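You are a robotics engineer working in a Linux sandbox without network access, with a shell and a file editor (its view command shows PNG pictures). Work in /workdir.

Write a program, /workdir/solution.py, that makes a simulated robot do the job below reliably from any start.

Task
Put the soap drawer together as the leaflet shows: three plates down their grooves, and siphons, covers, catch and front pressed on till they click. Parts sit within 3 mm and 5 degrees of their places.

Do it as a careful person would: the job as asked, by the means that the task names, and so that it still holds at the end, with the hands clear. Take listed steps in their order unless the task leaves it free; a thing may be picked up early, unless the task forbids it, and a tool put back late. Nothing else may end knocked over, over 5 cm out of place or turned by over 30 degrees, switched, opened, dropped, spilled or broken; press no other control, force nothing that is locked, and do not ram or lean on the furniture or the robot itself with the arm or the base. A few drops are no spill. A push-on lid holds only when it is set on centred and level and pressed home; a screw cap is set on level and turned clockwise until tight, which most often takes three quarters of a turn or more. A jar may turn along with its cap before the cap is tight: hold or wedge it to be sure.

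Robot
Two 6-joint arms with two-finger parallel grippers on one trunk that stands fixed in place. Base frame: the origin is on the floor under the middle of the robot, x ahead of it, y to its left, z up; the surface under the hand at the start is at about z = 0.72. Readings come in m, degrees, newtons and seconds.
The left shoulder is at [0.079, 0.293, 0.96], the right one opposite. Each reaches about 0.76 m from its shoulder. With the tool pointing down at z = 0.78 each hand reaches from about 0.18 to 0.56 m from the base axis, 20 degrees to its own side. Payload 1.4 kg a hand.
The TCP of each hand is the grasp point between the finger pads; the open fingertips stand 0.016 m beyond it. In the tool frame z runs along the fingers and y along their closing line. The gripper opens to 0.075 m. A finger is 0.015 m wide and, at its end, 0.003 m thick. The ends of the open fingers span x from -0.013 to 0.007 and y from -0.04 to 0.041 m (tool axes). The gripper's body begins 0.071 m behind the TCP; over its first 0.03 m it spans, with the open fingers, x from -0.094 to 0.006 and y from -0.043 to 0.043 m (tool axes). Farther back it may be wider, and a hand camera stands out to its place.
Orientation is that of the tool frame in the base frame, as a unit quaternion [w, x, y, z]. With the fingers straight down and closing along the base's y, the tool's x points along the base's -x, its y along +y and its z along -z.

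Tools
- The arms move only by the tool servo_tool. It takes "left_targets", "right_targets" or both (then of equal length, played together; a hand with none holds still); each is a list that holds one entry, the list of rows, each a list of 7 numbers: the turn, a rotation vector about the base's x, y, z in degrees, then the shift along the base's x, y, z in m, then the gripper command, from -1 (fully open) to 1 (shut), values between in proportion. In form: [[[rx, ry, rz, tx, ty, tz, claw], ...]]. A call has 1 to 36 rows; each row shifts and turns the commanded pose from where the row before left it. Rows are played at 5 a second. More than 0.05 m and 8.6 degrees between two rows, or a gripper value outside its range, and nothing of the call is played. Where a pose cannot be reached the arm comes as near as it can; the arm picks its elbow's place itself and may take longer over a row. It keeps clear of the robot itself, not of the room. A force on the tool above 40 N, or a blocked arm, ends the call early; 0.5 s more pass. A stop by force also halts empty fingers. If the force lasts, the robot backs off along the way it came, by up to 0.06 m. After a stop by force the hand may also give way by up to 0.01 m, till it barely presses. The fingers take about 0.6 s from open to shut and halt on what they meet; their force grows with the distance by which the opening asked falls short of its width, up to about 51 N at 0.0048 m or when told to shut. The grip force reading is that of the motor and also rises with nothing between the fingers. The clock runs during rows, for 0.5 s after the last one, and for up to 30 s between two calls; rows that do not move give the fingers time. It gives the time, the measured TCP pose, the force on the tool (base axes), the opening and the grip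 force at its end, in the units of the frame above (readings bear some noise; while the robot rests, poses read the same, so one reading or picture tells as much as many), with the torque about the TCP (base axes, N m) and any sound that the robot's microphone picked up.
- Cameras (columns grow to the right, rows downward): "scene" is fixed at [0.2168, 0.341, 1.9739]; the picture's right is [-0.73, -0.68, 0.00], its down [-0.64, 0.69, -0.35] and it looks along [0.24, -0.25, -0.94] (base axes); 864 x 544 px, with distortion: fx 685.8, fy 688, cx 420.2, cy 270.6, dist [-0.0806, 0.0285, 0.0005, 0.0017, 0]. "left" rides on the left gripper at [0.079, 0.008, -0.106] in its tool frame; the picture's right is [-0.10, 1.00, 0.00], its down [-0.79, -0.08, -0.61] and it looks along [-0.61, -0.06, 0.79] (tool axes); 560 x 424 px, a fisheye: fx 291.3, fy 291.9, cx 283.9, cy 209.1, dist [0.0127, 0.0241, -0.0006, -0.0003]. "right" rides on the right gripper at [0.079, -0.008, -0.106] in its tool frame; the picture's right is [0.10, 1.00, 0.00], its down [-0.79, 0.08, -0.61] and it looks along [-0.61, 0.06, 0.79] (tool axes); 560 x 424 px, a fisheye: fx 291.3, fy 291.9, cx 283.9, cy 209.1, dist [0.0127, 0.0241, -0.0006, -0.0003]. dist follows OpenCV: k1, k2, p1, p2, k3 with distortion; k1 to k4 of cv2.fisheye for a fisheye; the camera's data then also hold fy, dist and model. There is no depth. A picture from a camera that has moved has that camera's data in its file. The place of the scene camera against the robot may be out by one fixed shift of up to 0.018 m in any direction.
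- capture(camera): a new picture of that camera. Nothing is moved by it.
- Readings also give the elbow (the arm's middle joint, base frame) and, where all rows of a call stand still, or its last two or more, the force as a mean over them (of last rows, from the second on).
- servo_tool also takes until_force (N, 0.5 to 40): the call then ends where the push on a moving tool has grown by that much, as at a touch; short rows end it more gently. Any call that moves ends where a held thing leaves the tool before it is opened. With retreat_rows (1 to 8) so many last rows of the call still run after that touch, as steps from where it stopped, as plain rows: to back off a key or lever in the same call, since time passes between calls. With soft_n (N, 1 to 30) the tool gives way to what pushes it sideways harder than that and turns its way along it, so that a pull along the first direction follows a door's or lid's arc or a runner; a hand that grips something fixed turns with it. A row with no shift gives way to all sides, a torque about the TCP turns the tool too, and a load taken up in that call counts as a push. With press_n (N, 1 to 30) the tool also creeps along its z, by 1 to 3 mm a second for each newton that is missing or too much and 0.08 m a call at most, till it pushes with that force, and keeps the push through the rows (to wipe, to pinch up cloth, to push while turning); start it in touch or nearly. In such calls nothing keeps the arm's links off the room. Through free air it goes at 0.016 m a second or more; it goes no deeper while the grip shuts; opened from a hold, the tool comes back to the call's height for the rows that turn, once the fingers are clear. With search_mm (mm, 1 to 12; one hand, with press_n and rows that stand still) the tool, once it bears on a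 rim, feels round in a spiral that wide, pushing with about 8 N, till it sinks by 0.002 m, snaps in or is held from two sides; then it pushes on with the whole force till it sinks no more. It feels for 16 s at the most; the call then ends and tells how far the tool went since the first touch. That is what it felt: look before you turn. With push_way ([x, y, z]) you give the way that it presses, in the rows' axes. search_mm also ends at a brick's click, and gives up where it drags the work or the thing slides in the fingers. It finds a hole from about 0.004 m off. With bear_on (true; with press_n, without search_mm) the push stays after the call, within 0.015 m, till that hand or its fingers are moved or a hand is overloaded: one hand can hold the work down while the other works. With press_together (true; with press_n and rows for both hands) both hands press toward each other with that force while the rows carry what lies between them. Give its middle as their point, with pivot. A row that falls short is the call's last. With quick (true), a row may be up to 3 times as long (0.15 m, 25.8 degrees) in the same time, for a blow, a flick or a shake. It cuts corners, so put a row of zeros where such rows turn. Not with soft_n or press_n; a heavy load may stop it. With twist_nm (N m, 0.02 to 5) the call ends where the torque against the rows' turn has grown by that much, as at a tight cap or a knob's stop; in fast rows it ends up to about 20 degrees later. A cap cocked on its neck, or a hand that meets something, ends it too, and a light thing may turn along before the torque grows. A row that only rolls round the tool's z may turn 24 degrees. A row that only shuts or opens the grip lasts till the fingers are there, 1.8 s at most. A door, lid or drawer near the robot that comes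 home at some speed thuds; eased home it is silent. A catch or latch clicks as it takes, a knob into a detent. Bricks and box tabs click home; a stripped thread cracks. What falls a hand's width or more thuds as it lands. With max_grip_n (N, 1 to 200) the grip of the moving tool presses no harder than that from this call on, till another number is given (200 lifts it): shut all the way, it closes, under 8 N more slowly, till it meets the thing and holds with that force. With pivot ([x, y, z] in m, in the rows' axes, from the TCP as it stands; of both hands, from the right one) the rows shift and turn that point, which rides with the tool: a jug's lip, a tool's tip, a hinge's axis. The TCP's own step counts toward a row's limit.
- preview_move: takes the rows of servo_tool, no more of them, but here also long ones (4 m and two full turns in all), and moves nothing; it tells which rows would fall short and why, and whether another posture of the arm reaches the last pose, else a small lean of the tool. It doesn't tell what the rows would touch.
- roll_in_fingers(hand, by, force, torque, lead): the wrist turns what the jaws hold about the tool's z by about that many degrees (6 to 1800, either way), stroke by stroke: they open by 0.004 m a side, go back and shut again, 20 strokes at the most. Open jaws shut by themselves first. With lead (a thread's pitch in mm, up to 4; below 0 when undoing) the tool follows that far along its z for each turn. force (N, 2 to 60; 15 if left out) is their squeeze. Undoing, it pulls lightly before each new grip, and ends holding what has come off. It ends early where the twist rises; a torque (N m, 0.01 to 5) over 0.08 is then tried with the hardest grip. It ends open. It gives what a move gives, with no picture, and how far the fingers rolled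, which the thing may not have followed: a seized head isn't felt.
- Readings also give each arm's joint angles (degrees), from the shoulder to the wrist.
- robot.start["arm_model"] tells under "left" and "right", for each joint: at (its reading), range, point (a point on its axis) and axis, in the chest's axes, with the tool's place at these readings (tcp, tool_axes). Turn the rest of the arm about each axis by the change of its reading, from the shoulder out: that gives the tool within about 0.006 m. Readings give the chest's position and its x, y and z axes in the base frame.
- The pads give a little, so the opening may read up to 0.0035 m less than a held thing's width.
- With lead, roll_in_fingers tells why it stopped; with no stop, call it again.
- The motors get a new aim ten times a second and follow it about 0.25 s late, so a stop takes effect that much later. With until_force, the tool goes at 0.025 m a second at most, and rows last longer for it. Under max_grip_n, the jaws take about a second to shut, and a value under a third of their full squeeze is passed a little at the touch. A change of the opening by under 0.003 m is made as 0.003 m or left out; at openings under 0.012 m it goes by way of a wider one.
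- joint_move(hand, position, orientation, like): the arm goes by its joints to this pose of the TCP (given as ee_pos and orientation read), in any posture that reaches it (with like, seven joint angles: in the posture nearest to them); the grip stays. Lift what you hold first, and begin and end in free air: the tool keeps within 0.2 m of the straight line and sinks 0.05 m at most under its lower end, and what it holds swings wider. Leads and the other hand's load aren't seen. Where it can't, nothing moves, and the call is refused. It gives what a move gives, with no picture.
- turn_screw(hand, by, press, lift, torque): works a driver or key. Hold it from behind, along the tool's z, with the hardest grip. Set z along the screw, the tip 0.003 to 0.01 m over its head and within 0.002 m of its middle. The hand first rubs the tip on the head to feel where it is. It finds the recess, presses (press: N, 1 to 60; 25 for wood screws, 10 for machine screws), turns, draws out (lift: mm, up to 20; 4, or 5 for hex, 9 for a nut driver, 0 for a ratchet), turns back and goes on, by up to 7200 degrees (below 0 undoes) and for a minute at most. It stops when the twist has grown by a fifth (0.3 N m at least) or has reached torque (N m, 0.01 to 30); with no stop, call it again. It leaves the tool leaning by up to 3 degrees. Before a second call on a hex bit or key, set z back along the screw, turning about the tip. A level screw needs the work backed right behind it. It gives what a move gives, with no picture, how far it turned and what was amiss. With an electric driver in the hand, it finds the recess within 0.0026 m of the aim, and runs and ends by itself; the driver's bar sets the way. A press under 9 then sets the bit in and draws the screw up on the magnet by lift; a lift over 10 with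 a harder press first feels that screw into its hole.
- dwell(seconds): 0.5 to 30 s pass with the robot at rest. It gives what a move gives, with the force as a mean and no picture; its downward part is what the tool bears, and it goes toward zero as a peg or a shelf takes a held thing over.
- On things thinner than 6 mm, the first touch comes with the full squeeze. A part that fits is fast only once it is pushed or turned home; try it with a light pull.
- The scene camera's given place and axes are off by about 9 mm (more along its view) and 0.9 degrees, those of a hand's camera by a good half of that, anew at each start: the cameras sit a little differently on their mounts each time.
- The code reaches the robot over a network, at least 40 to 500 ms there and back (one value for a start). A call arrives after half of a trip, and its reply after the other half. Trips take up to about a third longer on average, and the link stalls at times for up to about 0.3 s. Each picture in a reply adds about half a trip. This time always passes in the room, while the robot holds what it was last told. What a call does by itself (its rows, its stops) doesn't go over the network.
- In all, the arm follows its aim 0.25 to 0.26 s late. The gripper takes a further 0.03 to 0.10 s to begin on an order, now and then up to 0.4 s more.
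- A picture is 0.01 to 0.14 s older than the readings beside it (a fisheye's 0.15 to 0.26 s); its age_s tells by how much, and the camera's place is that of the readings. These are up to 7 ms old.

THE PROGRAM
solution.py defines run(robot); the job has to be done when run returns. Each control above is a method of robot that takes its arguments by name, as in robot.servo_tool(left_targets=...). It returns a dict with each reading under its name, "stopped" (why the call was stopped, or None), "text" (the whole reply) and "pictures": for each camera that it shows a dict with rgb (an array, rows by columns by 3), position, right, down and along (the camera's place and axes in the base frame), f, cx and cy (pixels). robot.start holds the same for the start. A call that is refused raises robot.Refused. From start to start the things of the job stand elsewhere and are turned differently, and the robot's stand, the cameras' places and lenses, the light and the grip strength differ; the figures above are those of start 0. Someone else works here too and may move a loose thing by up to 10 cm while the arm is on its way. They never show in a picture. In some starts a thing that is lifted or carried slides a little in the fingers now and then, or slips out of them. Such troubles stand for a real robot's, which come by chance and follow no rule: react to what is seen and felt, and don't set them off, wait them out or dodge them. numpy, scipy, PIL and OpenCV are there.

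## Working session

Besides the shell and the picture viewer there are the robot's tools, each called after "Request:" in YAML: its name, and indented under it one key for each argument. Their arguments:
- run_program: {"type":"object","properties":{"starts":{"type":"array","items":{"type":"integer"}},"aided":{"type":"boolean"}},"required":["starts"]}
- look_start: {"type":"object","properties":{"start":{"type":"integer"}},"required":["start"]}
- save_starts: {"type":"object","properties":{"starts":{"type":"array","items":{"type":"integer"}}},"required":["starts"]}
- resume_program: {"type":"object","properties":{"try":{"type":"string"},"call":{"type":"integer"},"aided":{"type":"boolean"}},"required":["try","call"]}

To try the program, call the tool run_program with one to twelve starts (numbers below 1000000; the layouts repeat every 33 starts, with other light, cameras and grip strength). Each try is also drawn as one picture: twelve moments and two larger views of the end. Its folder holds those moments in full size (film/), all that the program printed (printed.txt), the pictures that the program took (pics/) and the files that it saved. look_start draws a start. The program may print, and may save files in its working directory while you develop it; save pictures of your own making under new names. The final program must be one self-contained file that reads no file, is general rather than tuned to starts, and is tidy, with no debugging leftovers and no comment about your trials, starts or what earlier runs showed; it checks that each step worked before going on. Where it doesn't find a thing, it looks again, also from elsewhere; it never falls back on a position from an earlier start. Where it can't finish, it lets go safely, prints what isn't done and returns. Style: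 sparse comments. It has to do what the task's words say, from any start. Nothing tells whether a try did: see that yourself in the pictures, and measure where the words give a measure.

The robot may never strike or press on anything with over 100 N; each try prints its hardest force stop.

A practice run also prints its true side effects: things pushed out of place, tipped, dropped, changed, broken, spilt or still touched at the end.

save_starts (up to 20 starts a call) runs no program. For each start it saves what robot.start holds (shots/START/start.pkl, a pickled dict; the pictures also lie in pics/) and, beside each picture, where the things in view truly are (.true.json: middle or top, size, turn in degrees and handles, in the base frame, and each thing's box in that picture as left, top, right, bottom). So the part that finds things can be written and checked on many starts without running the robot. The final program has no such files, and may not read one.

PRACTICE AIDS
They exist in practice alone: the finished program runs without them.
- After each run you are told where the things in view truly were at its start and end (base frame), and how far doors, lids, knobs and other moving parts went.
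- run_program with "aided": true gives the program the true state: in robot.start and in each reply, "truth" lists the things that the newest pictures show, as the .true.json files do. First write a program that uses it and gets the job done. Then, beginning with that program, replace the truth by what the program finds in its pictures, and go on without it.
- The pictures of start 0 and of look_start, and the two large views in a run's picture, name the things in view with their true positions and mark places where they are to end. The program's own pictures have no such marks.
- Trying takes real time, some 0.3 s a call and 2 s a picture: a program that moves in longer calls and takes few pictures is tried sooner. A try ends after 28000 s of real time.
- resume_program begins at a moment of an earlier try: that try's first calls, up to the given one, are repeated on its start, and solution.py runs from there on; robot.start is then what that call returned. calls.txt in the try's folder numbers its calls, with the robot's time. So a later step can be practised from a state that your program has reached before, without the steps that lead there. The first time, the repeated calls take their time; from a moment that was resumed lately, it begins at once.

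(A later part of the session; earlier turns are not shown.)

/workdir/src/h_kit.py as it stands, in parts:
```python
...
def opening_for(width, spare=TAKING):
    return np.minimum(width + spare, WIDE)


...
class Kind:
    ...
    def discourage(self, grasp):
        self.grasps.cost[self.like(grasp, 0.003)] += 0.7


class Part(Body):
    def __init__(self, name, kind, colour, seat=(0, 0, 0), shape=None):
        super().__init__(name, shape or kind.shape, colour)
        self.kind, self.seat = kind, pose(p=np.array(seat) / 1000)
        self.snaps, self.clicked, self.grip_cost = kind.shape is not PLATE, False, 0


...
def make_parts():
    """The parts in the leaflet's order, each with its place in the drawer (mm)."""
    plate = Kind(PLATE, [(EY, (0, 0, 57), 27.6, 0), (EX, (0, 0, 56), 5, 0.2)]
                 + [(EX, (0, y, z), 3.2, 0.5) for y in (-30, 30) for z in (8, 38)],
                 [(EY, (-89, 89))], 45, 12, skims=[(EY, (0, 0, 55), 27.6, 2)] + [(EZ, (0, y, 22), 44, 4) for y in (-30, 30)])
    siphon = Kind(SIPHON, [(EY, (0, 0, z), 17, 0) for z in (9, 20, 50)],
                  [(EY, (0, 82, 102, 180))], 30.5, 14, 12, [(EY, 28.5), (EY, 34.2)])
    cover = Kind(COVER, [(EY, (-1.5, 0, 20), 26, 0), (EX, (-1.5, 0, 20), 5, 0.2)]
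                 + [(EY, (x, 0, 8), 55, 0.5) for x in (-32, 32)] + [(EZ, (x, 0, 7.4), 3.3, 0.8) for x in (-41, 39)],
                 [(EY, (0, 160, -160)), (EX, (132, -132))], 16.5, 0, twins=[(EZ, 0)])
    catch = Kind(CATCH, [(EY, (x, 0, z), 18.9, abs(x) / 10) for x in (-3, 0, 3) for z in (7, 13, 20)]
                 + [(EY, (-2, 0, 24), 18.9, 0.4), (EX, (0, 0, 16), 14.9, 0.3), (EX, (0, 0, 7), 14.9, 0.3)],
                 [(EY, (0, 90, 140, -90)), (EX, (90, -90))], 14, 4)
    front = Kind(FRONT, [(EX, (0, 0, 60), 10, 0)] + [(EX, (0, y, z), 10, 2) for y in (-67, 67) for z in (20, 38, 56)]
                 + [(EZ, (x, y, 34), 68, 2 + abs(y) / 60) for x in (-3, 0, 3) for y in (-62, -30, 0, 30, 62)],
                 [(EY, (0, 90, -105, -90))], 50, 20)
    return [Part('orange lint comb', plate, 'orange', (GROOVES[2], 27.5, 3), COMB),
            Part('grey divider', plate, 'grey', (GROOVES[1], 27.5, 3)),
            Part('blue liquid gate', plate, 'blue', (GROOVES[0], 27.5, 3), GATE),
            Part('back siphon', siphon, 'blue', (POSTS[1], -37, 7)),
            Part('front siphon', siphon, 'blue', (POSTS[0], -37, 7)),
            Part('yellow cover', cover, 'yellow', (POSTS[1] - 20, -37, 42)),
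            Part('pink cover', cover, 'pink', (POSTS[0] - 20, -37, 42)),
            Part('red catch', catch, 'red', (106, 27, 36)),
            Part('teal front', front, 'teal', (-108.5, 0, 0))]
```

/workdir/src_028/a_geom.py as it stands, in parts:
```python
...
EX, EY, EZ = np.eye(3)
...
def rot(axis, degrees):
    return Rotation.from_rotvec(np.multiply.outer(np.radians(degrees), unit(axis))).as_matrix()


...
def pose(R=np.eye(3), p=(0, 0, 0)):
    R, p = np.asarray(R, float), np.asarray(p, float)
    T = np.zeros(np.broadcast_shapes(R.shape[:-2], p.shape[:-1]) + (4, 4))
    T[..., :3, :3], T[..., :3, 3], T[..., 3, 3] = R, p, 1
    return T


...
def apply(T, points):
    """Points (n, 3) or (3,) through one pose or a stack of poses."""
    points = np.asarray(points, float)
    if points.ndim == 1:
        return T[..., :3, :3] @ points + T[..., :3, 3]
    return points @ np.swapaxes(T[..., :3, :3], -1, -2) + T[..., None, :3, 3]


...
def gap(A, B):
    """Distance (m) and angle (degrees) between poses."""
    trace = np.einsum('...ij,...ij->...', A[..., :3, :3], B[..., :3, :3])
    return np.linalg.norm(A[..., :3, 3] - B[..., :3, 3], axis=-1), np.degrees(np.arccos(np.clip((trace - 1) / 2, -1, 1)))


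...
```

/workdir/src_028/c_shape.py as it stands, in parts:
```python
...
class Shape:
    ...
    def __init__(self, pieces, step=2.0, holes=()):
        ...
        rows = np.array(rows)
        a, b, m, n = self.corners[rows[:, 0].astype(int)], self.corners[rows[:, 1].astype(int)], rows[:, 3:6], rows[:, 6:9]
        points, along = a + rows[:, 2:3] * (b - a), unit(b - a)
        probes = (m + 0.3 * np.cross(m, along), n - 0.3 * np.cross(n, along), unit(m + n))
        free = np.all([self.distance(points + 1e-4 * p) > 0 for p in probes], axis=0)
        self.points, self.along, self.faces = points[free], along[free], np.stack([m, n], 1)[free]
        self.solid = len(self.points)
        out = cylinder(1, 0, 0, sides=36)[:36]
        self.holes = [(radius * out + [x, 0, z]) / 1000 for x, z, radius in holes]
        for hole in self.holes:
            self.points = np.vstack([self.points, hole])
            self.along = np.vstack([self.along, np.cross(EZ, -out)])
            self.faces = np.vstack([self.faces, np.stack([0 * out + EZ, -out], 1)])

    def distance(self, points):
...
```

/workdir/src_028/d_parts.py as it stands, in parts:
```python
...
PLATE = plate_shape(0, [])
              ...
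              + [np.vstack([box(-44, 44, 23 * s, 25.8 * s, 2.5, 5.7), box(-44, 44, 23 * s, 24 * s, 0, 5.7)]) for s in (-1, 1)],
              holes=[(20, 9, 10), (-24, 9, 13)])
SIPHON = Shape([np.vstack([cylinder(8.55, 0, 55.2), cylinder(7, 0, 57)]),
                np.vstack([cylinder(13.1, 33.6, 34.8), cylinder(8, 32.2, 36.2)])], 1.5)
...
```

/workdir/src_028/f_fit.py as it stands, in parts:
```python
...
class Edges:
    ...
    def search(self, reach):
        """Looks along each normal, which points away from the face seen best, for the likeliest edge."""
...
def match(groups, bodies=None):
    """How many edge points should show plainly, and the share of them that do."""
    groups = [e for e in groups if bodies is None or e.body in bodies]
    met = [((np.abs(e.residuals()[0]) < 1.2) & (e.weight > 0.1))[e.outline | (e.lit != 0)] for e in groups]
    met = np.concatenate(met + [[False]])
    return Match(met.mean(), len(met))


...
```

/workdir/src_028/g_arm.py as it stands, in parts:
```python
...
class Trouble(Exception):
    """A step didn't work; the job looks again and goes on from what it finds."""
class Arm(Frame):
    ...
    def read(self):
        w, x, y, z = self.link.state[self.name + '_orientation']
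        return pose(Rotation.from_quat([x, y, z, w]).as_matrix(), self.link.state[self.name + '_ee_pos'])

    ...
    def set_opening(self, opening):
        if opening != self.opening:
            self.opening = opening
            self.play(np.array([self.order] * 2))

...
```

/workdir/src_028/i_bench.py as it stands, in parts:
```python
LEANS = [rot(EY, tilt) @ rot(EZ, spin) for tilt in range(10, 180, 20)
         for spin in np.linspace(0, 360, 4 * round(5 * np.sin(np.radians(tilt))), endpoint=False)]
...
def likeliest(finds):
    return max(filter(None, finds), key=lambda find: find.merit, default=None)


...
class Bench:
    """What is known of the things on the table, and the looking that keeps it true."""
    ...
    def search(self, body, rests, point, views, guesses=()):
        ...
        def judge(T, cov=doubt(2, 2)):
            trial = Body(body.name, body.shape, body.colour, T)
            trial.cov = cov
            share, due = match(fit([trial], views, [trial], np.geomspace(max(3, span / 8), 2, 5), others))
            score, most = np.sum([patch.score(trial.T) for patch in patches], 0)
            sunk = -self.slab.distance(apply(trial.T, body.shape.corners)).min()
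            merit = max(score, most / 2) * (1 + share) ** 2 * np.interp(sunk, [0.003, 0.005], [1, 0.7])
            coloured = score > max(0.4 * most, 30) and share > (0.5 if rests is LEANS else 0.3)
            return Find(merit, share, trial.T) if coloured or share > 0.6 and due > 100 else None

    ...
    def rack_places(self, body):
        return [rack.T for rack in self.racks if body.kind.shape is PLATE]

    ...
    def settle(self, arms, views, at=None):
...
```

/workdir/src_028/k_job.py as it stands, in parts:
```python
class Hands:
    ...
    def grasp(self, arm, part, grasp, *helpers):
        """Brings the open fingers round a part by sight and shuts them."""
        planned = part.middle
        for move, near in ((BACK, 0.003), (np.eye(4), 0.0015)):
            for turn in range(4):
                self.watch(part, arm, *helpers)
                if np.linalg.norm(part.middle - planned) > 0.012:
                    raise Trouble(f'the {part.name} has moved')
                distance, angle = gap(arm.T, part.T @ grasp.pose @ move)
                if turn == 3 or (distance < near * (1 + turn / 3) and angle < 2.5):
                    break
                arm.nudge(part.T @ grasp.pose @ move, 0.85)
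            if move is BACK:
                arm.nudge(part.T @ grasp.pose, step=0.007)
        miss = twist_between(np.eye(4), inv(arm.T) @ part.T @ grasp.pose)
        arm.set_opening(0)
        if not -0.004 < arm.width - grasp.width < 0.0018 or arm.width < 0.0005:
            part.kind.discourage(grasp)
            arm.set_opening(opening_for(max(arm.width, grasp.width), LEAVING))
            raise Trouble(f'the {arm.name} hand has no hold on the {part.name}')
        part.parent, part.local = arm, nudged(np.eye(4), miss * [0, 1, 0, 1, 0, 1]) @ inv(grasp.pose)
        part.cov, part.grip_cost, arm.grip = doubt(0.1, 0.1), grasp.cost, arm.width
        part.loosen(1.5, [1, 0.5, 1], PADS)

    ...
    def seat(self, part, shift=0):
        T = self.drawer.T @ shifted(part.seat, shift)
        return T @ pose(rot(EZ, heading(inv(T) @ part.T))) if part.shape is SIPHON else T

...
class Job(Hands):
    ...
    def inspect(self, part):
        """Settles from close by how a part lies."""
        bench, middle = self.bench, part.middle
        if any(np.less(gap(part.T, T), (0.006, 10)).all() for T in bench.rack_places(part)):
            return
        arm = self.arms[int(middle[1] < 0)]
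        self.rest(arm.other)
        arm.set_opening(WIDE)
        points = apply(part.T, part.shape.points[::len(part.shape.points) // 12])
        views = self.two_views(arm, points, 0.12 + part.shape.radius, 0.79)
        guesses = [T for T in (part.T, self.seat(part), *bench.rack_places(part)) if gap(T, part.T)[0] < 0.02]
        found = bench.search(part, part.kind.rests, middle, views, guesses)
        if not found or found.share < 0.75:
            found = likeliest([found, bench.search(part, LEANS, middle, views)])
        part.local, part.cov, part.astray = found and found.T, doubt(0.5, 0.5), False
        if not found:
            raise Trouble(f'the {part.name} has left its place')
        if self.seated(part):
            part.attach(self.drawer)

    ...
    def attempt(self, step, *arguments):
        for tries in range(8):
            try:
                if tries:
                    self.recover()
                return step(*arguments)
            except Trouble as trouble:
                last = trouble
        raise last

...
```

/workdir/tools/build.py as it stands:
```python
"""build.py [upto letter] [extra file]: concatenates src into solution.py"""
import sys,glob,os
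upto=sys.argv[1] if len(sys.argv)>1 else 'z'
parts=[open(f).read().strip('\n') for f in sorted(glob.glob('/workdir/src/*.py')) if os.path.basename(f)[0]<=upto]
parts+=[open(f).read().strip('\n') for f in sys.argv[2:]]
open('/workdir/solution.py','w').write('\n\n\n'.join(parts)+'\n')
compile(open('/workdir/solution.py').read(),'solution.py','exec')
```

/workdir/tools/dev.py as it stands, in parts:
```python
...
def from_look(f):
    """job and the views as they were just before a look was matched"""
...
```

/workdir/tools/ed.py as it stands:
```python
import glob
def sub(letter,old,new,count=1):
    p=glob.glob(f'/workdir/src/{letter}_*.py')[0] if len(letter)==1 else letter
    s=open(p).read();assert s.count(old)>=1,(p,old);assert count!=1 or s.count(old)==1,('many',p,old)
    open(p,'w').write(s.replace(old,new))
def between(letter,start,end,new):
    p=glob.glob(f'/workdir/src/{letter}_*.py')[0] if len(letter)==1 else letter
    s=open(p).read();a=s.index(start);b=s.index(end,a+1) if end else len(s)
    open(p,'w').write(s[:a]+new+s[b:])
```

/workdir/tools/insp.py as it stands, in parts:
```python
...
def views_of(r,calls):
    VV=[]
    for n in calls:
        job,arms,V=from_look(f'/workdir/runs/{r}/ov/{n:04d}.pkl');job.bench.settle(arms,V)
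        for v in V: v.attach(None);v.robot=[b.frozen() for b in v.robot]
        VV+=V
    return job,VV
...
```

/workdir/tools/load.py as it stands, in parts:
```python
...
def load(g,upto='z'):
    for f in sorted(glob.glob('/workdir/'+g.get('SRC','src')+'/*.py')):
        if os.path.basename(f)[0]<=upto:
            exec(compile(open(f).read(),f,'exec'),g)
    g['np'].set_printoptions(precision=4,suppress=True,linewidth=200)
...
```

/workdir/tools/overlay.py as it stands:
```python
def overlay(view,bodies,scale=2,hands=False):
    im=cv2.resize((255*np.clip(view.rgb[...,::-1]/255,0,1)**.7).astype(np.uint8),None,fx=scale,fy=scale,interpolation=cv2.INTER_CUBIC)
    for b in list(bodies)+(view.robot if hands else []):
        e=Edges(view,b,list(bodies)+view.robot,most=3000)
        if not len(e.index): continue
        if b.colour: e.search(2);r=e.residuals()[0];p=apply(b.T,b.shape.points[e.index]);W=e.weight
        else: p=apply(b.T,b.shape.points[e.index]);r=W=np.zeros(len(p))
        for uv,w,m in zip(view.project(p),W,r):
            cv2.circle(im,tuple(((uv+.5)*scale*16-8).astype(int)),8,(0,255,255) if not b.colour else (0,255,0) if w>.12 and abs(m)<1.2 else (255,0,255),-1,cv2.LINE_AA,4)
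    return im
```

```bash
cd /workdir/tools && cat load.py && PYTHONPATH=. python3 - <<'EOF'
from ed import *
sub('c',"""        self.holes = [(radius * out + [x, 0, z]) / 1000 for x, z, radius in holes]
        for hole in self.holes:
            self.points = np.vstack([self.points, hole])
            self.along = np.vstack([self.along, np.cross(EZ, -out)])
            self.faces = np.vstack([self.faces, np.stack([0 * out + EZ, -out], 1)])
""","""        self.holes = [(radius * out + [x, 0, top]) / 1000 for x, radius, _, top in holes]
        for x, radius, *ends in holes:
            for z, face in zip(ends, (-EZ, EZ)):
                self.points = np.vstack([self.points, (radius * out + [x, 0, z]) / 1000])
                self.along = np.vstack([self.along, np.cross(face, -out)])
                self.faces = np.vstack([self.faces, np.stack([0 * out + face, -out], 1)])
""")
sub('d',"holes=[(20, 9, 10), (-24, 9, 13)]","holes=[(20, 10, 5.7, 9), (-24, 13, 5.7, 9)]")
sub('h',"twins=[(EZ, 0)])","twins=[(EZ, 0), (EX, 7.35), (EY, 7.35)])")
sub('i',"np.interp(sunk, [0.003, 0.005], [1, 0.7])","np.interp(sunk, [0.003, 0.005, 0.012], [1, 0.7, 0.4])")
EOF
cat > allinsp.py <<'EOF'
"""allinsp.py runglob partword: re-run the inspections of runs and compare with the pose that the run went on with"""
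from insp import *
import re
def inspections(pat,word):
    for f in sorted(glob.glob(f'/workdir/runs/{pat}/log.txt')):
        r=f.split('/')[-2];L=[l for l in open(f).read().split('\n') if not re.search('set_opening|> rest|contest',l)]
        for i,l in enumerate(L):
            mm=re.search(r'> inspect (.*)',l)
            if mm and re.search(word,mm[1]) and ' look ' in L[i+1] and ' look ' in L[i+2]:
                n=[int(re.match(r'\[(\d+)',x)[1]) for x in L[i:] if ' look ' in x][:3]
                if len(n)==3: yield r,mm[1],n[:2],pickle.load(open(f'/workdir/runs/{r}/ov/{n[2]:04d}.pkl','rb'))['things'].get(mm[1],[None])[0]
def diff(p,A,T):
    d=np.linalg.norm(apply(A,p.shape.middle)-apply(T,p.shape.middle))*1e3
    return d,(np.degrees(np.arccos(np.clip(A[:3,2]@T[:3,2],-1,1))) if p.shape is SIPHON else min(gap(A,T@S)[1] for S in [np.eye(4)]+[pose(rot(EZ,180))]*(p.kind.shape is PLATE)))
if __name__=='__main__':
  for r,name,calls,T in inspections(*sys.argv[1:3]):
    job,V=views_of(r,calls);B=job.bench;p=[t for t in B.parts if t.name==name][0];C.clear()
    guesses=[T for T in (p.T,job.seat(p),*B.rack_places(p)) if gap(T,p.T)[0]<.02]
    f=B.search(p,p.kind.rests,p.middle,V,guesses)
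    if not f or f.share<.75: f=likeliest([f,B.search(p,LEANS,p.middle,V)])
    if not f: print(r[-5:],name[:6],calls,'NONE');continue
    rival=max([c for c in C if diff(p,c[4],f.T)[1]>30] or [[0,0,0,1,f.T]],key=lambda c:max(c[2],c[3]/2)*(1+c[0])**2)
    print(r[-5:],name[:6],calls,f'up {f.T[2,2]:.2f} moved {diff(p,f.T,p.T)[0]:.0f} share {f.share:.2f} rival {rival[0]:.2f} up {rival[4][2,2]:.2f} ratio {max(rival[2],rival[3]/2)*(1+rival[0])**2/f.merit:.2f}','' if T is None or max(diff(p,f.T,T))<5 else 'CHANGED %.0f/%.0f'%diff(p,f.T,T),flush=True)
EOF
(OMP_NUM_THREADS=1 python3 allinsp.py '027_*' cover > ../tmp/o1.txt 2>&1 &) ; OMP_NUM_THREADS=1 python3 allinsp.py '028_*' cover; sleep 20; cat ../tmp/o1.txt
```

```text
import os
os.environ["OMP_NUM_THREADS"]=os.environ["OPENBLAS_NUM_THREADS"]="1"
import glob,os
def load(g,upto='z'):
    for f in sorted(glob.glob('/workdir/'+g.get('SRC','src')+'/*.py')):
        if os.path.basename(f)[0]<=upto:
            exec(compile(open(f).read(),f,'exec'),g)
    g['np'].set_printoptions(precision=4,suppress=True,linewidth=200)
def picture(f):
    import json,cv2
    d=json.load(open(f[:-4]+'.json'));d['rgb']=cv2.imread(f)[...,::-1].copy();return d
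rt331 yellow [378, 381] up 1.00 moved 0 share 0.85 rival 0.71 up 1.00 ratio 0.79 
rt331 pink c [430, 433] up 1.00 moved 1 share 0.85 rival 0.69 up 1.00 ratio 0.79 
rt333 yellow [407, 410] up 1.00 moved 0 share 0.94 rival 0.79 up 1.00 ratio 0.79 
rt333 pink c [461, 464] up 1.00 moved 0 share 0.90 rival 0.73 up 1.00 ratio 0.78 
rt340 yellow [441, 444] up 1.00 moved 1 share 0.76 rival 0.66 up 1.00 ratio 0.85 
rt340 pink c [509, 512] up 1.00 moved 1 share 0.87 rival 0.71 up 1.00 ratio 0.79 
rt341 yellow [415, 418] up 1.00 moved 0 share 0.78 rival 0.59 up 1.00 ratio 0.76 
rt341 pink c [464, 467] up 1.00 moved 1 share 0.92 rival 0.76 up 1.00 ratio 0.79 
rt342 yellow [404, 407] up 1.00 moved 0 share 0.85 rival 0.73 up 1.00 ratio 0.83 
rt342 pink c [462, 465] up 1.00 moved 0 share 0.74 rival 0.59 up 1.00 ratio 0.77 
rt343 yellow [396, 399] up 1.00 moved 1 share 0.84 rival 0.71 up 1.00 ratio 0.77 
rt343 pink c [459, 462] up 1.00 moved 0 share 0.83 rival 0.70 up 1.00 ratio 0.82 
rt345 yellow [502, 505] up 1.00 moved 1 share 0.71 rival 0.56 up 1.00 ratio 0.78 
rt345 pink c [566, 569] up 1.00 moved 0 share 0.92 rival 0.77 up 1.00 ratio 0.79 
rt346 yellow [411, 414] up 1.00 moved 1 share 0.70 rival 0.57 up 1.00 ratio 0.82 
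rt346 pink c [473, 476] up 1.00 moved 0 share 0.69 rival 0.55 up 1.00 ratio 0.78 
rt347 yellow [376, 379] up 1.00 moved 0 share 0.69 rival 0.58 up 1.00 ratio 0.83 
rt347 pink c [424, 427] up 1.00 moved 0 share 0.84 rival 0.69 up 1.00 ratio 0.80 
rt348 yellow [409, 412] up 1.00 moved 96 share 0.85 rival 0.73 up 1.00 ratio 0.85 CHANGED 12/178
rt303 yellow [732, 735] up 1.00 moved 0 share 0.92 rival 0.79 up 1.00 ratio 0.79 
rt303 yellow [795, 798] up -0.94 moved 1 share 0.78 rival 0.76 up 0.94 ratio 0.97 
rt303 pink c [878, 881] up 1.00 moved 0 share 0.83 rival 0.70 up 1.00 ratio 0.80 
rt303 pink c [946, 949] up -0.94 moved 3 share 0.66 rival 0.56 up -0.94 ratio 0.83 
rt304 yellow [682, 685] up 1.00 moved 0 share 0.79 rival 0.68 up 1.00 ratio 0.84 
rt304 yellow [752, 755] up -0.94 moved 0 share 0.77 rival 0.68 up -0.94 ratio 0.85 
rt304 pink c [836, 839] up 1.00 moved 0 share 0.71 rival 0.51 up -1.00 ratio 0.78 
rt304 pink c [902, 905] up -0.94 moved 0 share 0.84 rival 0.72 up -0.94 ratio 0.85 
rt305 yellow [619, 622] up 1.00 moved 1 share 0.91 rival 0.76 up 1.00 ratio 0.80 
rt305 yellow [685, 688] up -0.94 moved 0 share 0.84 rival 0.74 up -0.94 ratio 0.89 CHANGED 0/180
rt305 pink c [840, 843] up 1.00 moved 0 share 0.95 rival 0.79 up 1.00 ratio 0.79 
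rt305 pink c [910, 913] up -0.93 moved 11 share 0.71 rival 0.67 up 0.93 ratio 0.91 
rt306 yellow [771, 774] up 1.00 moved 0 share 0.93 rival 0.76 up 1.00 ratio 0.79 
rt306 yellow [838, 841] up -0.94 moved 0 share 0.81 rival 0.72 up -0.94 ratio 0.88 
rt306 pink c [929, 932] up 1.00 moved 0 share 0.93 rival 0.76 up 1.00 ratio 0.79 
rt306 pink c [999, 1002] up -0.93 moved 1 share 0.88 rival 0.80 up 0.93 ratio 0.92 
```

```bash
cd /workdir/tools && cat > rev.py <<'EOF'
"""rev.py runglob partword: re-run the looks at a part; tell where its pose is turned round"""
from dev import *
_r=Bench.reverse;_c=Bench.contest;S=[]
def c(s,f,*a,**k):
    r=_c(s,f,*a,**k)
    if sys._getframe(1).f_code.co_name=='reverse': S.append(r[0])
    return r
Bench.contest=c
for d in sorted(glob.glob('/workdir/runs/'+sys.argv[1])):
    out=[];n=0
    for f in sorted(glob.glob(d+'/ov/*.pkl')):
        D=pickle.load(open(f,'rb'))
        if not D['at'] or sys.argv[2] not in D['at']: continue
        job,arms,V=from_look(f);p=[t for t in job.parts if t.name==D['at']][0];S.clear();n+=1
        for q in job.parts: q.clicked=D['clicked'][q.name]
        T=p.T;job.bench.settle(arms,V,p)
        if S and S[0]-S[1]>0: out.append(f'{f[-7:-4]}:{S[0]:.2f}/{S[1]:.2f}'+(' TURNED z%.0f'%(T[:3,2]@p.T[:3,2]))*int(gap(T,p.T)[1]>90))
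    print(d[-12:],n,' '.join(out),flush=True)
EOF
(OMP_NUM_THREADS=1 python3 rev.py '027_*' cover > ../tmp/o1.txt 2>&1 &) ; OMP_NUM_THREADS=1 timeout 560 python3 rev.py '028_*' cover; cat ../tmp/o1.txt
```

```text
028_start331 20 
028_start333 20 
028_start340 25 
028_start341 20 
028_start342 25 
028_start343 25 
028_start345 28 
028_start346 25 
028_start347 21 
028_start348 51 416:0.85/0.74 TURNED z-1 419:0.88/0.75 TURNED z-1 422:0.95/0.77 TURNED z-1 425:0.94/0.76 TURNED z-1 429:0.95/0.76 TURNED z-1 432:0.77/0.66 TURNED z-1 437:0.85/0.76 TURNED z-1 441:0.85/0.76 TURNED z-1 445:0.81/0.72 TURNED z-1 449:0.82/0.74 453:0.84/0.75 TURNED z-1 457:0.81/0.73 TURNED z-1 463:0.88/0.75 TURNED z-1 468:0.87/0.77 TURNED z-1 472:0.89/0.80 TURNED z-1 476:0.87/0.78 TURNED z-1 480:0.89/0.80 TURNED z-1 484:0.90/0.81 TURNED z-1 491:0.78/0.67 TURNED z-1 496:0.84/0.74 TURNED z-1 500:0.81/0.71 TURNED z-1 506:0.85/0.75 TURNED z-1 510:0.95/0.82 TURNED z-1 516:0.83/0.69 TURNED z-1 520:0.82/0.72 TURNED z-1 524:0.87/0.73 TURNED z-1 528:0.84/0.70 TURNED z-1 536:0.93/0.83 TURNED z-1 542:0.81/0.69 TURNED z-1 546:0.83/0.73 TURNED z-1 550:0.89/0.76 TURNED z-1 554:0.90/0.76 TURNED z-1 562:0.87/0.78 TURNED z-1 567:0.74/0.63 TURNED z-1 571:0.74/0.66 TURNED z-1 575:0.76/0.65 TURNED z-1 583:0.90/0.80 TURNED z-1 588:0.76/0.65 TURNED z-1 592:0.61/0.58 596:0.55/0.54 600:0.55/0.53 608:0.89/0.78 TURNED z-1 613:0.83/0.77 617:0.86/0.78 622:0.75/0.70 626:0.76/0.72 630:0.70/0.68 638:0.68/0.67 642:0.57/0.50
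027_start301 0 
027_start302 0 
027_start303 55 783:0.81/0.80 812:0.79/0.72
027_start304 61 776:0.76/0.69
027_start305 75 716:0.86/0.74 TURNED z1 720:0.84/0.74 TURNED z1 724:0.81/0.72 TURNED z1 730:0.83/0.74 TURNED z1 737:0.74/0.64 TURNED z1 928:0.62/0.62
```

```bash
cd /workdir/tools && PYTHONPATH=. python3 - <<'EOF'
from ed import *
sub('k',"""        if not found:
            raise Trouble(f'the {part.name} has left its place')""","""        if not found or np.linalg.norm(part.middle - middle) > 0.025:
            raise Trouble(f'the {part.name} has left its place')""")
sub('k',"""            part.kind.discourage(grasp)
            arm.set_opening(opening_for(max""","""            part.kind.discourage(grasp)
            part.misses += 1
            part.astray = part.misses % 2 == 0
            arm.set_opening(opening_for(max""")
sub('h',"self.snaps, self.clicked, self.grip_cost = kind.shape is not PLATE, False, 0","self.snaps, self.clicked, self.grip_cost, self.misses = kind.shape is not PLATE, False, 0, 0")
sub('k',"for tries in range(8):","for tries in range(12):")
EOF
cd .. && for s in 343 345; do grep -A14 "held thing left" runs/028_start$s/log.txt | cut -c1-200; echo; done
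```

```text
[60|123] servo_tool ['stopped in row 12 (right hand): the held thing left the tool; the commanded pose is now the measured one']
[60|123] TROUBLE the right arm was stopped on its way
[60|123] > recover
[61|125] > find
[61|125] set_opening left 75.0 -> 75.0
[63|129] set_opening right 75.0 -> 74.7
[67|138] contest left 0.63 [ 0.  -0.  -0.   0.  -0.  -0.1]
[67|140] contest right 0.67 [-0.  -0.  -0.  -0.1  0.  -0. ]
[67|142] contest drawer 0.17 [-0.4  1.1 -9.5 -9.2  7.9 -0.5]
[67|142] look left moved [-0.3 -1.1  1.2] [0.1 0.  0.3] boar:0.55/146 draw:0.08/416 comb:0.72/122 divi:0.61/122 gate:0.86/116 siph:0.92/123 siph:0.79/142 cove:0.88/261 cove:0.59/241 catc:0.97/156 fron
[67|142] look right moved [0.3 1.8 0.6] [ 0.1 -0.   0. ] boar:0.74/165 draw:0.16/364 comb:0.66/303 divi:0.86/118 gate:0.95/117 siph:0.85/109 cove:0.86/28 catc:0.84/145 fron:0.99/274  6.6s
[67|144] contest drawer 0.80 [  5.3  -7.5 -20.1  23.5 -15.8 -58.2]
[67|144] locate drawer [459.5 -25.9 730.2] [ 1.2 -4.2 25.5]
[67|144] > rest left
[68|153] > rest right

[392|922] servo_tool ['stopped in row 16 (right hand): the held thing left the tool; the commanded pose is now the measured one']
[392|922] TROUBLE the right arm was stopped on its way
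[392|922] > recover
[393|923] > find
[394|924] set_opening left 75.0 -> 74.6
[396|933] set_opening right 75.0 -> 74.6
[400|940] look left moved [0.1 0.6 0.7] [-0.1  0.2 -0. ] boar:0.64/196 draw:0.98/685 comb:0.78/190 divi:0.82/99 gate:0.94/120 siph:0.87/94 cove:0.80/263 cove:0.73/259 catc:0.97/147 fron:0.83/431 ['fro
[400|940] look right moved [-0.4  1.4  1.1] [ 0.4 -0.1  0.2] boar:0.74/207 draw:0.96/540 comb:0.84/331 divi:0.78/120 gate:0.97/86 siph:0.85/127 cove:0.81/335 cove:0.80/364 catc:0.79/116 fron:0.89/370 
[400|941] locate front siphon [406.7  66.8 727.8] [ 74.2  56.7 -85. ]
[400|941] > rest left
[401|946] > rest right
[402|950] > inspect front siphon
[402|950] > rest right
[402|950] set_opening left 75.0 -> 74.6
[405|958] look left moved [ 1.5  0.2 -0.1] [ 0.3 -0.1  0.2] boar:0.74/70 draw:0.99/426 divi:0.87/47 gate:0.80/83 siph:0.87/103 siph:0.89/123 cove:0.89/169 fron:0.27/366  0.5s
```

```bash
cd /workdir && python3 tools/build.py z exp/dbg.py && cp -r src src_029 && cd tools && OMP_NUM_THREADS=1 python3 smoke.py 2>&1 | tail -3
```

```text
[('drawer', 0), ('orange', 0), ('grey d', 0), ('blue l', 0), ('back s', 1), ('front ', 0), ('yellow', 1), ('pink c', 2), ('red ca', 0), ('teal f', 0)]
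The soap drawer is put together.
252 calls 98 s
```

Request:
run_program:
  starts: [350,351,352,353,355,356,357,358,359,360]

```text
start 350: the program ran to its end; ended at 1048 s after 642 calls; force stops 0; side effects: none; picture: runs/029_start350/film.png
truly, at the start (base frame, m): blue liquid gate middle [0.507, -0.1, 0.76], turned -90.0 degrees; grey divider middle [0.507, -0.212, 0.76], turned -90.0 degrees; orange lint comb middle [0.565, -0.155, 0.76], turned -90.0 degrees; blue siphon cap middle [0.57, 0.19, 0.756], turned -90.0 degrees; pink well cover middle [0.477, 0.185, 0.74], turned -90.0 degrees; blue siphon cap middle [0.465, 0.401, 0.733], turned 132.0 degrees; yellow well cover middle [0.477, 0.273, 0.74], turned -90.0 degrees; red stop catch middle [0.47, 0.342, 0.743], turned -90.0 degrees; teal drawer front middle [0.444, -0.155, 0.762], turned -90.0 degrees; yellow t-shirt middle [0.566, -0.432, 0.752], its own corners (two of the hem, then the upper outer ends) [[0.57, -0.511, 0.721], [0.562, -0.439, 0.721], [0.664, -0.383, 0.721], [0.489, -0.487, 0.721]], the middle of its top edge [0.588, -0.348, 0.725], 20% lying open
truly, at the end (base frame, m): blue liquid gate middle [0.5, 0.075, 0.763], turned -91.0 degrees; grey divider middle [0.552, 0.074, 0.763], turned -91.0 degrees; orange lint comb middle [0.604, 0.074, 0.763], turned -91.0 degrees; blue siphon cap middle [0.6, 0.01, 0.763], turned 160.0 degrees; pink well cover middle [0.487, 0.011, 0.783], turned -91.0 degrees; blue siphon cap middle [0.507, 0.011, 0.763], turned -55.0 degrees; yellow well cover middle [0.58, 0.01, 0.783], turned -91.0 degrees; red stop catch middle [0.64, 0.073, 0.78], turned -91.0 degrees; teal drawer front middle [0.423, 0.049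, 0.762], turned -90.0 degrees; yellow t-shirt middle [0.566, -0.432, 0.752], its own corners (two of the hem, then the upper outer ends) [[0.57, -0.511, 0.721], [0.562, -0.439, 0.721], [0.664, -0.383, 0.721], [0.489, -0.487, 0.721]], the middle of its top edge [0.588, -0.348, 0.725], 20% lying open
The soap drawer is put together.

start 351: the program ran to its end; ended at 1166 s after 666 calls; force stops 0; side effects: none; picture: runs/029_start351/film.png
truly, at the start (base frame, m): blue liquid gate middle [0.507, -0.1, 0.76], turned -90.0 degrees; grey divider middle [0.507, -0.212, 0.76], turned -90.0 degrees; orange lint comb middle [0.565, -0.155, 0.76], turned -90.0 degrees; blue siphon cap middle [0.659, 0.268, 0.74], turned 139.0 degrees; pink well cover middle [0.477, 0.185, 0.74], turned -90.0 degrees; blue siphon cap middle [0.385, 0.38, 0.734], turned -24.0 degrees; yellow well cover middle [0.477, 0.273, 0.74], turned -90.0 degrees; red stop catch middle [0.47, 0.342, 0.743], turned -90.0 degrees; teal drawer front middle [0.444, -0.155, 0.762], turned -90.0 degrees; yellow t-shirt middle [0.566, -0.432, 0.752], its own corners (two of the hem, then the upper outer ends) [[0.57, -0.511, 0.721], [0.562, -0.439, 0.721], [0.664, -0.383, 0.721], [0.489, -0.487, 0.721]], the middle of its top edge [0.588, -0.348, 0.725], 20% lying open
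truly, at the end (base frame, m): blue liquid gate middle [0.502, 0.075, 0.763], turned -91.0 degrees; grey divider middle [0.554, 0.074, 0.763], turned -91.0 degrees; orange lint comb middle [0.606, 0.073, 0.763], turned -91.0 degrees; blue siphon cap middle [0.601, 0.009, 0.763], turned -169.0 degrees; pink well cover middle [0.488, 0.01, 0.783], turned -91.0 degrees; blue siphon cap middle [0.508, 0.01, 0.763], turned -22.0 degrees; yellow well cover middle [0.581, 0.009, 0.783], turned -90.0 degrees; red stop catch middle [0.642, 0.072, 0.78], turned -89.0 degrees; teal drawer front middle [0.425, 0.048, 0.762], turned -91.0 degrees; yellow t-shirt middle [0.566, -0.432, 0.752], its own corners (two of the hem, then the upper outer ends) [[0.57, -0.511, 0.721], [0.562, -0.439, 0.721], [0.664, -0.383, 0.721], [0.489, -0.487, 0.721]], the middle of its top edge [0.588, -0.348, 0.725], 20% lying open
The soap drawer is put together.

start 352: the program ran to its end; ended at 1193 s after 710 calls; force stops 0; side effects: none; picture: runs/029_start352/film.png
truly, at the start (base frame, m): blue liquid gate middle [0.507, -0.1, 0.76], turned -90.0 degrees; grey divider middle [0.507, -0.212, 0.76], turned -90.0 degrees; orange lint comb middle [0.565, -0.155, 0.76], turned -90.0 degrees; blue siphon cap middle [0.623, 0.264, 0.74], turned -166.0 degrees; pink well cover middle [0.477, 0.185, 0.74], turned -90.0 degrees; blue siphon cap middle [0.506, 0.37, 0.739], turned 136.0 degrees; yellow well cover middle [0.477, 0.273, 0.74], turned -90.0 degrees; red stop catch middle [0.458, 0.358, 0.735], turned 75.0 degrees; teal drawer front middle [0.444, -0.155, 0.762], turned -90.0 degrees; yellow t-shirt middle [0.566, -0.432, 0.752], its own corners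 (two of the hem, then the upper outer ends) [[0.57, -0.511, 0.721], [0.562, -0.439, 0.721], [0.664, -0.383, 0.721], [0.489, -0.487, 0.721]], the middle of its top edge [0.589, -0.348, 0.725], 20% lying open
truly, at the end (base frame, m): blue liquid gate middle [0.499, 0.074, 0.763], turned -90.0 degrees; grey divider middle [0.552, 0.074, 0.763], turned -90.0 degrees; orange lint comb middle [0.603, 0.074, 0.763], turned -90.0 degrees; blue siphon cap middle [0.599, 0.01, 0.763], turned -170.0 degrees; pink well cover middle [0.486, 0.01, 0.783], turned -91.0 degrees; blue siphon cap middle [0.506, 0.01, 0.763], turned -5.0 degrees; yellow well cover middle [0.579, 0.01, 0.783], turned -90.0 degrees; red stop catch middle [0.639, 0.073, 0.78], turned -90.0 degrees; teal drawer front middle [0.423, 0.047, 0.762], turned -90.0 degrees; yellow t-shirt middle [0.566, -0.432, 0.752], its own corners (two of the hem, then the upper outer ends) [[0.57, -0.511, 0.721], [0.562, -0.439, 0.721], [0.664, -0.383, 0.721], [0.489, -0.487, 0.721]], the middle of its top edge [0.589, -0.348, 0.725], 20% lying open
The soap drawer is put together.

start 353: the program ran to its end; ended at 1313 s after 703 calls; force stops 0; side effects: none; picture: runs/029_start353/film.png
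truly, at the start (base frame, m): blue liquid gate middle [0.507, -0.15, 0.76], turned -90.0 degrees; grey divider middle [0.507, -0.262, 0.76], turned -90.0 degrees; orange lint comb middle [0.565, -0.205, 0.76], turned -90.0 degrees; blue siphon cap middle [0.631, 0.192, 0.74], turned 80.0 degrees; pink well cover middle [0.477, 0.135, 0.74], turned -90.0 degrees; blue siphon cap middle [0.394, 0.342, 0.734], turned 6.0 degrees; yellow well cover middle [0.477, 0.223, 0.74], turned -90.0 degrees; red stop catch middle [0.488, 0.298, 0.735], turned -123.0 degrees; teal drawer front middle [0.444, -0.205, 0.762], turned -90.0 degrees; yellow t-shirt middle [0.566, -0.482, 0.752], its own corners (two of the hem, then the upper outer ends) [[0.57, -0.561, 0.721], [0.562, -0.489, 0.721], [0.664, -0.433, 0.721], [0.489, -0.537, 0.721]], the middle of its top edge [0.588, -0.398, 0.725], 20% lying open
truly, at the end (base frame, m): blue liquid gate middle [0.5, 0.025, 0.763], turned -90.0 degrees; grey divider middle [0.552, 0.025, 0.763], turned -90.0 degrees; orange lint comb middle [0.604, 0.025, 0.763], turned -90.0 degrees; blue siphon cap middle [0.6, -0.039, 0.763], turned -15.0 degrees; pink well cover middle [0.487, -0.04, 0.783], turned -90.0 degrees; blue siphon cap middle [0.507, -0.04, 0.763], turned 91.0 degrees; yellow well cover middle [0.58, -0.04, 0.783], turned -90.0 degrees; red stop catch middle [0.64, 0.025, 0.78], turned -90.0 degrees; teal drawer front middle [0.424, -0.003, 0.762], turned -90.0 degrees; yellow t-shirt middle [0.566, -0.482, 0.752], its own corners (two of the hem, then the upper outer ends) [[0.57, -0.561, 0.721], [0.562, -0.489, 0.721], [0.664, -0.433, 0.721], [0.489, -0.537, 0.721]], the middle of its top edge [0.588, -0.398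, 0.725], 20% lying open
The soap drawer is put together.

start 355: the program ran to its end; ended at 1052 s after 684 calls; force stops 0; side effects: none; picture: runs/029_start355/film.png
truly, at the start (base frame, m): blue liquid gate middle [0.507, -0.05, 0.76], turned -90.0 degrees; grey divider middle [0.507, -0.162, 0.76], turned -90.0 degrees; orange lint comb middle [0.565, -0.105, 0.76], turned -90.0 degrees; blue siphon cap middle [0.617, 0.201, 0.74], turned 30.0 degrees; pink well cover middle [0.477, 0.235, 0.74], turned -90.0 degrees; blue siphon cap middle [0.355, 0.308, 0.734], turned 164.0 degrees; yellow well cover middle [0.477, 0.323, 0.74], turned -90.0 degrees; red stop catch middle [0.47, 0.392, 0.743], turned -90.0 degrees; teal drawer front middle [0.444, -0.105, 0.762], turned -90.0 degrees; white soap drawer middle [0.542, 0.1, 0.753], turned -90.0 degrees; green work board middle [0.58, 0.1, 0.731], turned -90.0 degrees; yellow t-shirt middle [0.566, -0.382, 0.752], its own corners (two of the hem, then the upper outer ends) [[0.57, -0.461, 0.721], [0.562, -0.389, 0.721], [0.664, -0.333, 0.721], [0.489, -0.437, 0.721]], the middle of its top edge [0.588, -0.298, 0.725], 20% lying open
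truly, at the end (base frame, m): blue liquid gate middle [0.5, 0.126, 0.763], turned -89.0 degrees; grey divider middle [0.552, 0.126, 0.763], turned -89.0 degrees; orange lint comb middle [0.604, 0.126, 0.763], turned -89.0 degrees; blue siphon cap middle [0.602, 0.062, 0.763], turned -18.0 degrees; pink well cover middle [0.489, 0.061, 0.783], turned -89.0 degrees; blue siphon cap middle [0.509, 0.061, 0.763], turned -51.0 degrees; yellow well cover middle [0.582, 0.062, 0.783], turned -89.0 degrees; red stop catch middle [0.64, 0.127, 0.78], turned -89.0 degrees; teal drawer front middle [0.425, 0.097, 0.762], turned -89.0 degrees; yellow t-shirt middle [0.566, -0.382, 0.752], its own corners (two of the hem, then the upper outer ends) [[0.57, -0.461, 0.721], [0.562, -0.389, 0.721], [0.664, -0.333, 0.721], [0.489, -0.437, 0.721]], the middle of its top edge [0.588, -0.298, 0.725], 20% lying open
The soap drawer is put together.

start 356: the program ran to its end; ended at 1056 s after 695 calls; force stops 0; side effects: none; picture: runs/029_start356/film.png
truly, at the start (base frame, m): blue liquid gate middle [0.507, -0.05, 0.76], turned -90.0 degrees; grey divider middle [0.507, -0.162, 0.76], turned -90.0 degrees; orange lint comb middle [0.565, -0.105, 0.76], turned -90.0 degrees; blue siphon cap middle [0.625, 0.232, 0.74], turned -78.0 degrees; pink well cover middle [0.477, 0.235, 0.74], turned -90.0 degrees; blue siphon cap middle [0.377, 0.329, 0.734], turned 52.0 degrees; yellow well cover middle [0.477, 0.323, 0.74], turned -90.0 degrees; red stop catch middle [0.47, 0.392, 0.743], turned -90.0 degrees; teal drawer front middle [0.431, -0.107, 0.739], turned -118.0 degrees; white soap drawer middle [0.541, 0.1, 0.753], turned -90.0 degrees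; green work board middle [0.58, 0.1, 0.731], turned -90.0 degrees; yellow t-shirt middle [0.566, -0.382, 0.752], its own corners (two of the hem, then the upper outer ends) [[0.57, -0.461, 0.721], [0.562, -0.389, 0.721], [0.664, -0.333, 0.721], [0.489, -0.437, 0.721]], the middle of its top edge [0.589, -0.298, 0.725], 20% lying open
truly, at the end (base frame, m): blue liquid gate middle [0.499, 0.127, 0.763], turned -90.0 degrees; grey divider middle [0.551, 0.126, 0.763], turned -90.0 degrees; orange lint comb middle [0.603, 0.126, 0.763], turned -90.0 degrees; blue siphon cap middle [0.599, 0.061, 0.763], turned -27.0 degrees; pink well cover middle [0.486, 0.062, 0.783], turned -90.0 degrees; blue siphon cap middle [0.506, 0.062, 0.763], turned -37.0 degrees; yellow well cover middle [0.579, 0.062, 0.783], turned -90.0 degrees; red stop catch middle [0.639, 0.125, 0.78], turned -89.0 degrees; teal drawer front middle [0.423, 0.099, 0.762], turned -90.0 degrees; yellow t-shirt middle [0.566, -0.382, 0.752], its own corners (two of the hem, then the upper outer ends) [[0.57, -0.461, 0.721], [0.562, -0.389, 0.721], [0.664, -0.333, 0.721], [0.489, -0.437, 0.721]], the middle of its top edge [0.589, -0.298, 0.725], 20% lying open
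The soap drawer is put together.

start 357: the program ran to its end; ended at 1395 s after 669 calls; force stops 0; side effects: none; picture: runs/029_start357/film.png
truly, at the start (base frame, m): blue liquid gate middle [0.507, -0.1, 0.76], turned -90.0 degrees; grey divider middle [0.507, -0.212, 0.76], turned -90.0 degrees; orange lint comb middle [0.565, -0.155, 0.76], turned -90.0 degrees; pink well cover middle [0.477, 0.185, 0.74], turned -90.0 degrees; blue siphon cap middle [0.383, 0.361, 0.734], turned -113.0 degrees; yellow well cover middle [0.477, 0.273, 0.74], turned -90.0 degrees; red stop catch middle [0.47, 0.342, 0.743], turned -90.0 degrees; teal drawer front middle [0.444, -0.155, 0.762], turned -90.0 degrees; white soap drawer middle [0.542, 0.05, 0.753], turned -90.0 degrees; green work board middle [0.58, 0.05, 0.731], turned -90.0 degrees
truly, at the end (base frame, m): blue liquid gate middle [0.503, 0.076, 0.763], turned -90.0 degrees; grey divider middle [0.554, 0.075, 0.763], turned -90.0 degrees; orange lint comb middle [0.607, 0.074, 0.763], turned -90.0 degrees; blue siphon cap middle [0.603, 0.01, 0.763], turned 167.0 degrees; pink well cover middle [0.49, 0.011, 0.783], turned -90.0 degrees; blue siphon cap middle [0.51, 0.011, 0.763], turned -46.0 degrees; yellow well cover middle [0.583, 0.01, 0.783], turned -90.0 degrees; red stop catch middle [0.642, 0.074, 0.78], turned -89.0 degrees; teal drawer front middle [0.426, 0.048, 0.762], turned -90.0 degrees; yellow t-shirt middle [0.566, -0.432, 0.752], its own corners (two of the hem, then the upper outer ends) [[0.57, -0.511, 0.721], [0.562, -0.439, 0.721], [0.664, -0.383, 0.721], [0.489, -0.487, 0.721]], the middle of its top edge [0.588, -0.348, 0.725], 20% lying open
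The soap drawer is put together.

start 358: the program ran to its end; ended at 1198 s after 724 calls; force stops 0; side effects: none; picture: runs/029_start358/film.png
truly, at the start (base frame, m): blue liquid gate middle [0.507, -0.05, 0.76], turned -90.0 degrees; grey divider middle [0.507, -0.162, 0.76], turned -90.0 degrees; orange lint comb middle [0.565, -0.105, 0.76], turned -90.0 degrees; blue siphon cap middle [0.66, 0.212, 0.74], turned 176.0 degrees; pink well cover middle [0.477, 0.235, 0.74], turned -90.0 degrees; blue siphon cap middle [0.55, 0.442, 0.734], turned 59.0 degrees; yellow well cover middle [0.477, 0.323, 0.74], turned -90.0 degrees; red stop catch middle [0.47, 0.392, 0.743], turned -90.0 degrees; teal drawer front middle [0.444, -0.105, 0.762], turned -90.0 degrees; yellow t-shirt middle [0.566, -0.382, 0.752], its own corners (two of the hem, then the upper outer ends) [[0.57, -0.461, 0.721], [0.562, -0.389, 0.721], [0.664, -0.333, 0.721], [0.489, -0.437, 0.721]], the middle of its top edge [0.588, -0.298, 0.725], 20% lying open; white soap drawer middle [0.542, 0.1, 0.753], turned -90.0 degrees; green work board middle [0.58, 0.1, 0.731], turned -90.0 degrees
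truly, at the end (base frame, m): blue liquid gate middle [0.5, 0.129, 0.763], turned -89.0 degrees; grey divider middle [0.552, 0.129, 0.763], turned -89.0 degrees; orange lint comb middle [0.604, 0.13, 0.763], turned -89.0 degrees; blue siphon cap middle [0.602, 0.065, 0.763], turned 0.0 degrees; pink well cover middle [0.489, 0.064, 0.783], turned -90.0 degrees; blue siphon cap middle [0.509, 0.064, 0.763], turned -1.0 degrees; yellow well cover middle [0.582, 0.065, 0.783], turned -89.0 degrees; red stop catch middle [0.64, 0.13, 0.78], turned -90.0 degrees; teal drawer front middle [0.425, 0.1, 0.762], turned -90.0 degrees; yellow t-shirt middle [0.566, -0.382, 0.752], its own corners (two of the hem, then the upper outer ends) [[0.57, -0.461, 0.721], [0.562, -0.389, 0.721], [0.664, -0.333, 0.721], [0.489, -0.437, 0.721]], the middle of its top edge [0.588, -0.298, 0.725], 20% lying open
The soap drawer is put together.

start 359: the program ran to its end; ended at 1062 s after 710 calls; force stops 0; side effects: none; picture: runs/029_start359/film.png
truly, at the start (base frame, m): blue liquid gate middle [0.507, -0.05, 0.76], turned -90.0 degrees; grey divider middle [0.507, -0.162, 0.76], turned -90.0 degrees; orange lint comb middle [0.565, -0.105, 0.76], turned -90.0 degrees; blue siphon cap middle [0.661, 0.3, 0.74], turned -4.0 degrees; pink well cover middle [0.477, 0.235, 0.74], turned -90.0 degrees; blue siphon cap middle [0.556, 0.353, 0.74], turned -97.0 degrees; yellow well cover middle [0.477, 0.323, 0.74], turned -90.0 degrees; red stop catch middle [0.453, 0.397, 0.735], turned 120.0 degrees; teal drawer front middle [0.444, -0.105, 0.762], turned -90.0 degrees; white soap drawer middle [0.541, 0.1, 0.753], turned -90.0 degrees; green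 work board middle [0.58, 0.1, 0.731], turned -90.0 degrees; yellow t-shirt middle [0.566, -0.382, 0.752], its own corners (two of the hem, then the upper outer ends) [[0.57, -0.461, 0.721], [0.562, -0.389, 0.721], [0.664, -0.333, 0.721], [0.489, -0.437, 0.721]], the middle of its top edge [0.589, -0.298, 0.725], 20% lying open
truly, at the end (base frame, m): blue liquid gate middle [0.496, 0.125, 0.763], turned -90.0 degrees; grey divider middle [0.548, 0.125, 0.763], turned -90.0 degrees; orange lint comb middle [0.6, 0.126, 0.763], turned -90.0 degrees; blue siphon cap middle [0.596, 0.061, 0.763], turned -40.0 degrees; pink well cover middle [0.483, 0.061, 0.783], turned -90.0 degrees; blue siphon cap middle [0.503, 0.061, 0.763], turned -10.0 degrees; yellow well cover middle [0.576, 0.061, 0.783], turned -90.0 degrees; red stop catch middle [0.636, 0.125, 0.78], turned -90.0 degrees; teal drawer front middle [0.42, 0.097, 0.762], turned -90.0 degrees; yellow t-shirt middle [0.566, -0.382, 0.752], its own corners (two of the hem, then the upper outer ends) [[0.57, -0.461, 0.721], [0.562, -0.389, 0.721], [0.664, -0.333, 0.721], [0.489, -0.437, 0.721]], the middle of its top edge [0.589, -0.298, 0.725], 20% lying open
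The soap drawer is put together.

start 360: the program ran to its end; ended at 1158 s after 656 calls; force stops 0; side effects: none; picture: runs/029_start360/film.png
truly, at the start (base frame, m): blue liquid gate middle [0.507, -0.1, 0.76], turned -90.0 degrees; grey divider middle [0.507, -0.212, 0.76], turned -90.0 degrees; orange lint comb middle [0.565, -0.155, 0.76], turned -90.0 degrees; blue siphon cap middle [0.646, 0.211, 0.74], turned -42.0 degrees; pink well cover middle [0.477, 0.185, 0.74], turned -90.0 degrees; blue siphon cap middle [0.501, 0.42, 0.734], turned 106.0 degrees; yellow well cover middle [0.477, 0.273, 0.74], turned -90.0 degrees; red stop catch middle [0.463, 0.331, 0.735], turned -121.0 degrees; teal drawer front middle [0.444, -0.155, 0.762], turned -90.0 degrees; yellow t-shirt middle [0.566, -0.432, 0.752], its own corners (two of the hem, then the upper outer ends) [[0.57, -0.511, 0.721], [0.562, -0.439, 0.721], [0.664, -0.383, 0.721], [0.489, -0.487, 0.721]], the middle of its top edge [0.588, -0.348, 0.725], 20% lying open
truly, at the end (base frame, m): blue liquid gate middle [0.5, 0.076, 0.763], turned -90.0 degrees; grey divider middle [0.553, 0.076, 0.763], turned -90.0 degrees; orange lint comb middle [0.605, 0.076, 0.763], turned -90.0 degrees; blue siphon cap middle [0.601, 0.011, 0.763], turned -27.0 degrees; pink well cover middle [0.488, 0.011, 0.783], turned -90.0 degrees; blue siphon cap middle [0.508, 0.011, 0.763], turned 135.0 degrees; yellow well cover middle [0.581, 0.011, 0.783], turned -90.0 degrees; red stop catch middle [0.641, 0.075, 0.78], turned -91.0 degrees; teal drawer front middle [0.425, 0.049, 0.762], turned -90.0 degrees; yellow t-shirt middle [0.566, -0.432, 0.752], its own corners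 (two of the hem, then the upper outer ends) [[0.57, -0.511, 0.721], [0.562, -0.439, 0.721], [0.664, -0.383, 0.721], [0.489, -0.487, 0.721]], the middle of its top edge [0.588, -0.348, 0.725], 20% lying open
The soap drawer is put together.
```

```bash
cd /workdir && grep -E "TROUBLE|stopped" runs/029_*/log.txt | sed 's/runs.029_start//; s/.log.txt//' | cut -c1-160; for f in runs/02[89]_*/log.txt; do echo -n "$(echo $f | sed 's/.*start//; s/.log.txt//'): "; awk '/> insert/{n=$NF; c=0} /sink False/{c++} /assemble DONE/{if(c) printf "%s x%d ", n, c; c=0} /> press_anew/{printf "anew:%s ", $NF}' $f; echo; done; grep -h -o -E "heard[^']*" runs/02[89]_*/log.txt | sed 's/[0-9.]\+/N/g' | sort | uniq -c
```

```text
357:[421|1376] TROUBLE the yellow cover has left its place
331: anew:siphon anew:siphon anew:catch 
333: anew:siphon siphon x1 anew:siphon front x1 
340: anew:siphon siphon x2 anew:siphon anew:catch anew:front 
341: anew:siphon anew:siphon 
342: anew:siphon anew:siphon anew:catch anew:front 
343: anew:siphon anew:siphon 
345: anew:siphon siphon x2 anew:siphon anew:catch anew:front 
346: anew:siphon anew:siphon anew:catch anew:front 
347: anew:siphon anew:siphon 
348: anew:siphon anew:siphon 
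350: anew:siphon anew:siphon 
351: anew:siphon anew:siphon 
352: anew:siphon siphon x1 anew:siphon 
353: anew:siphon anew:siphon anew:catch 
355: anew:siphon anew:siphon siphon x1 
356: anew:siphon anew:siphon anew:front 
357: anew:siphon anew:siphon 
358: anew:siphon siphon x1 anew:siphon siphon x1 
359: anew:siphon anew:siphon anew:front 
360: anew:siphon anew:siphon anew:catch 
    116 heard: snap
```

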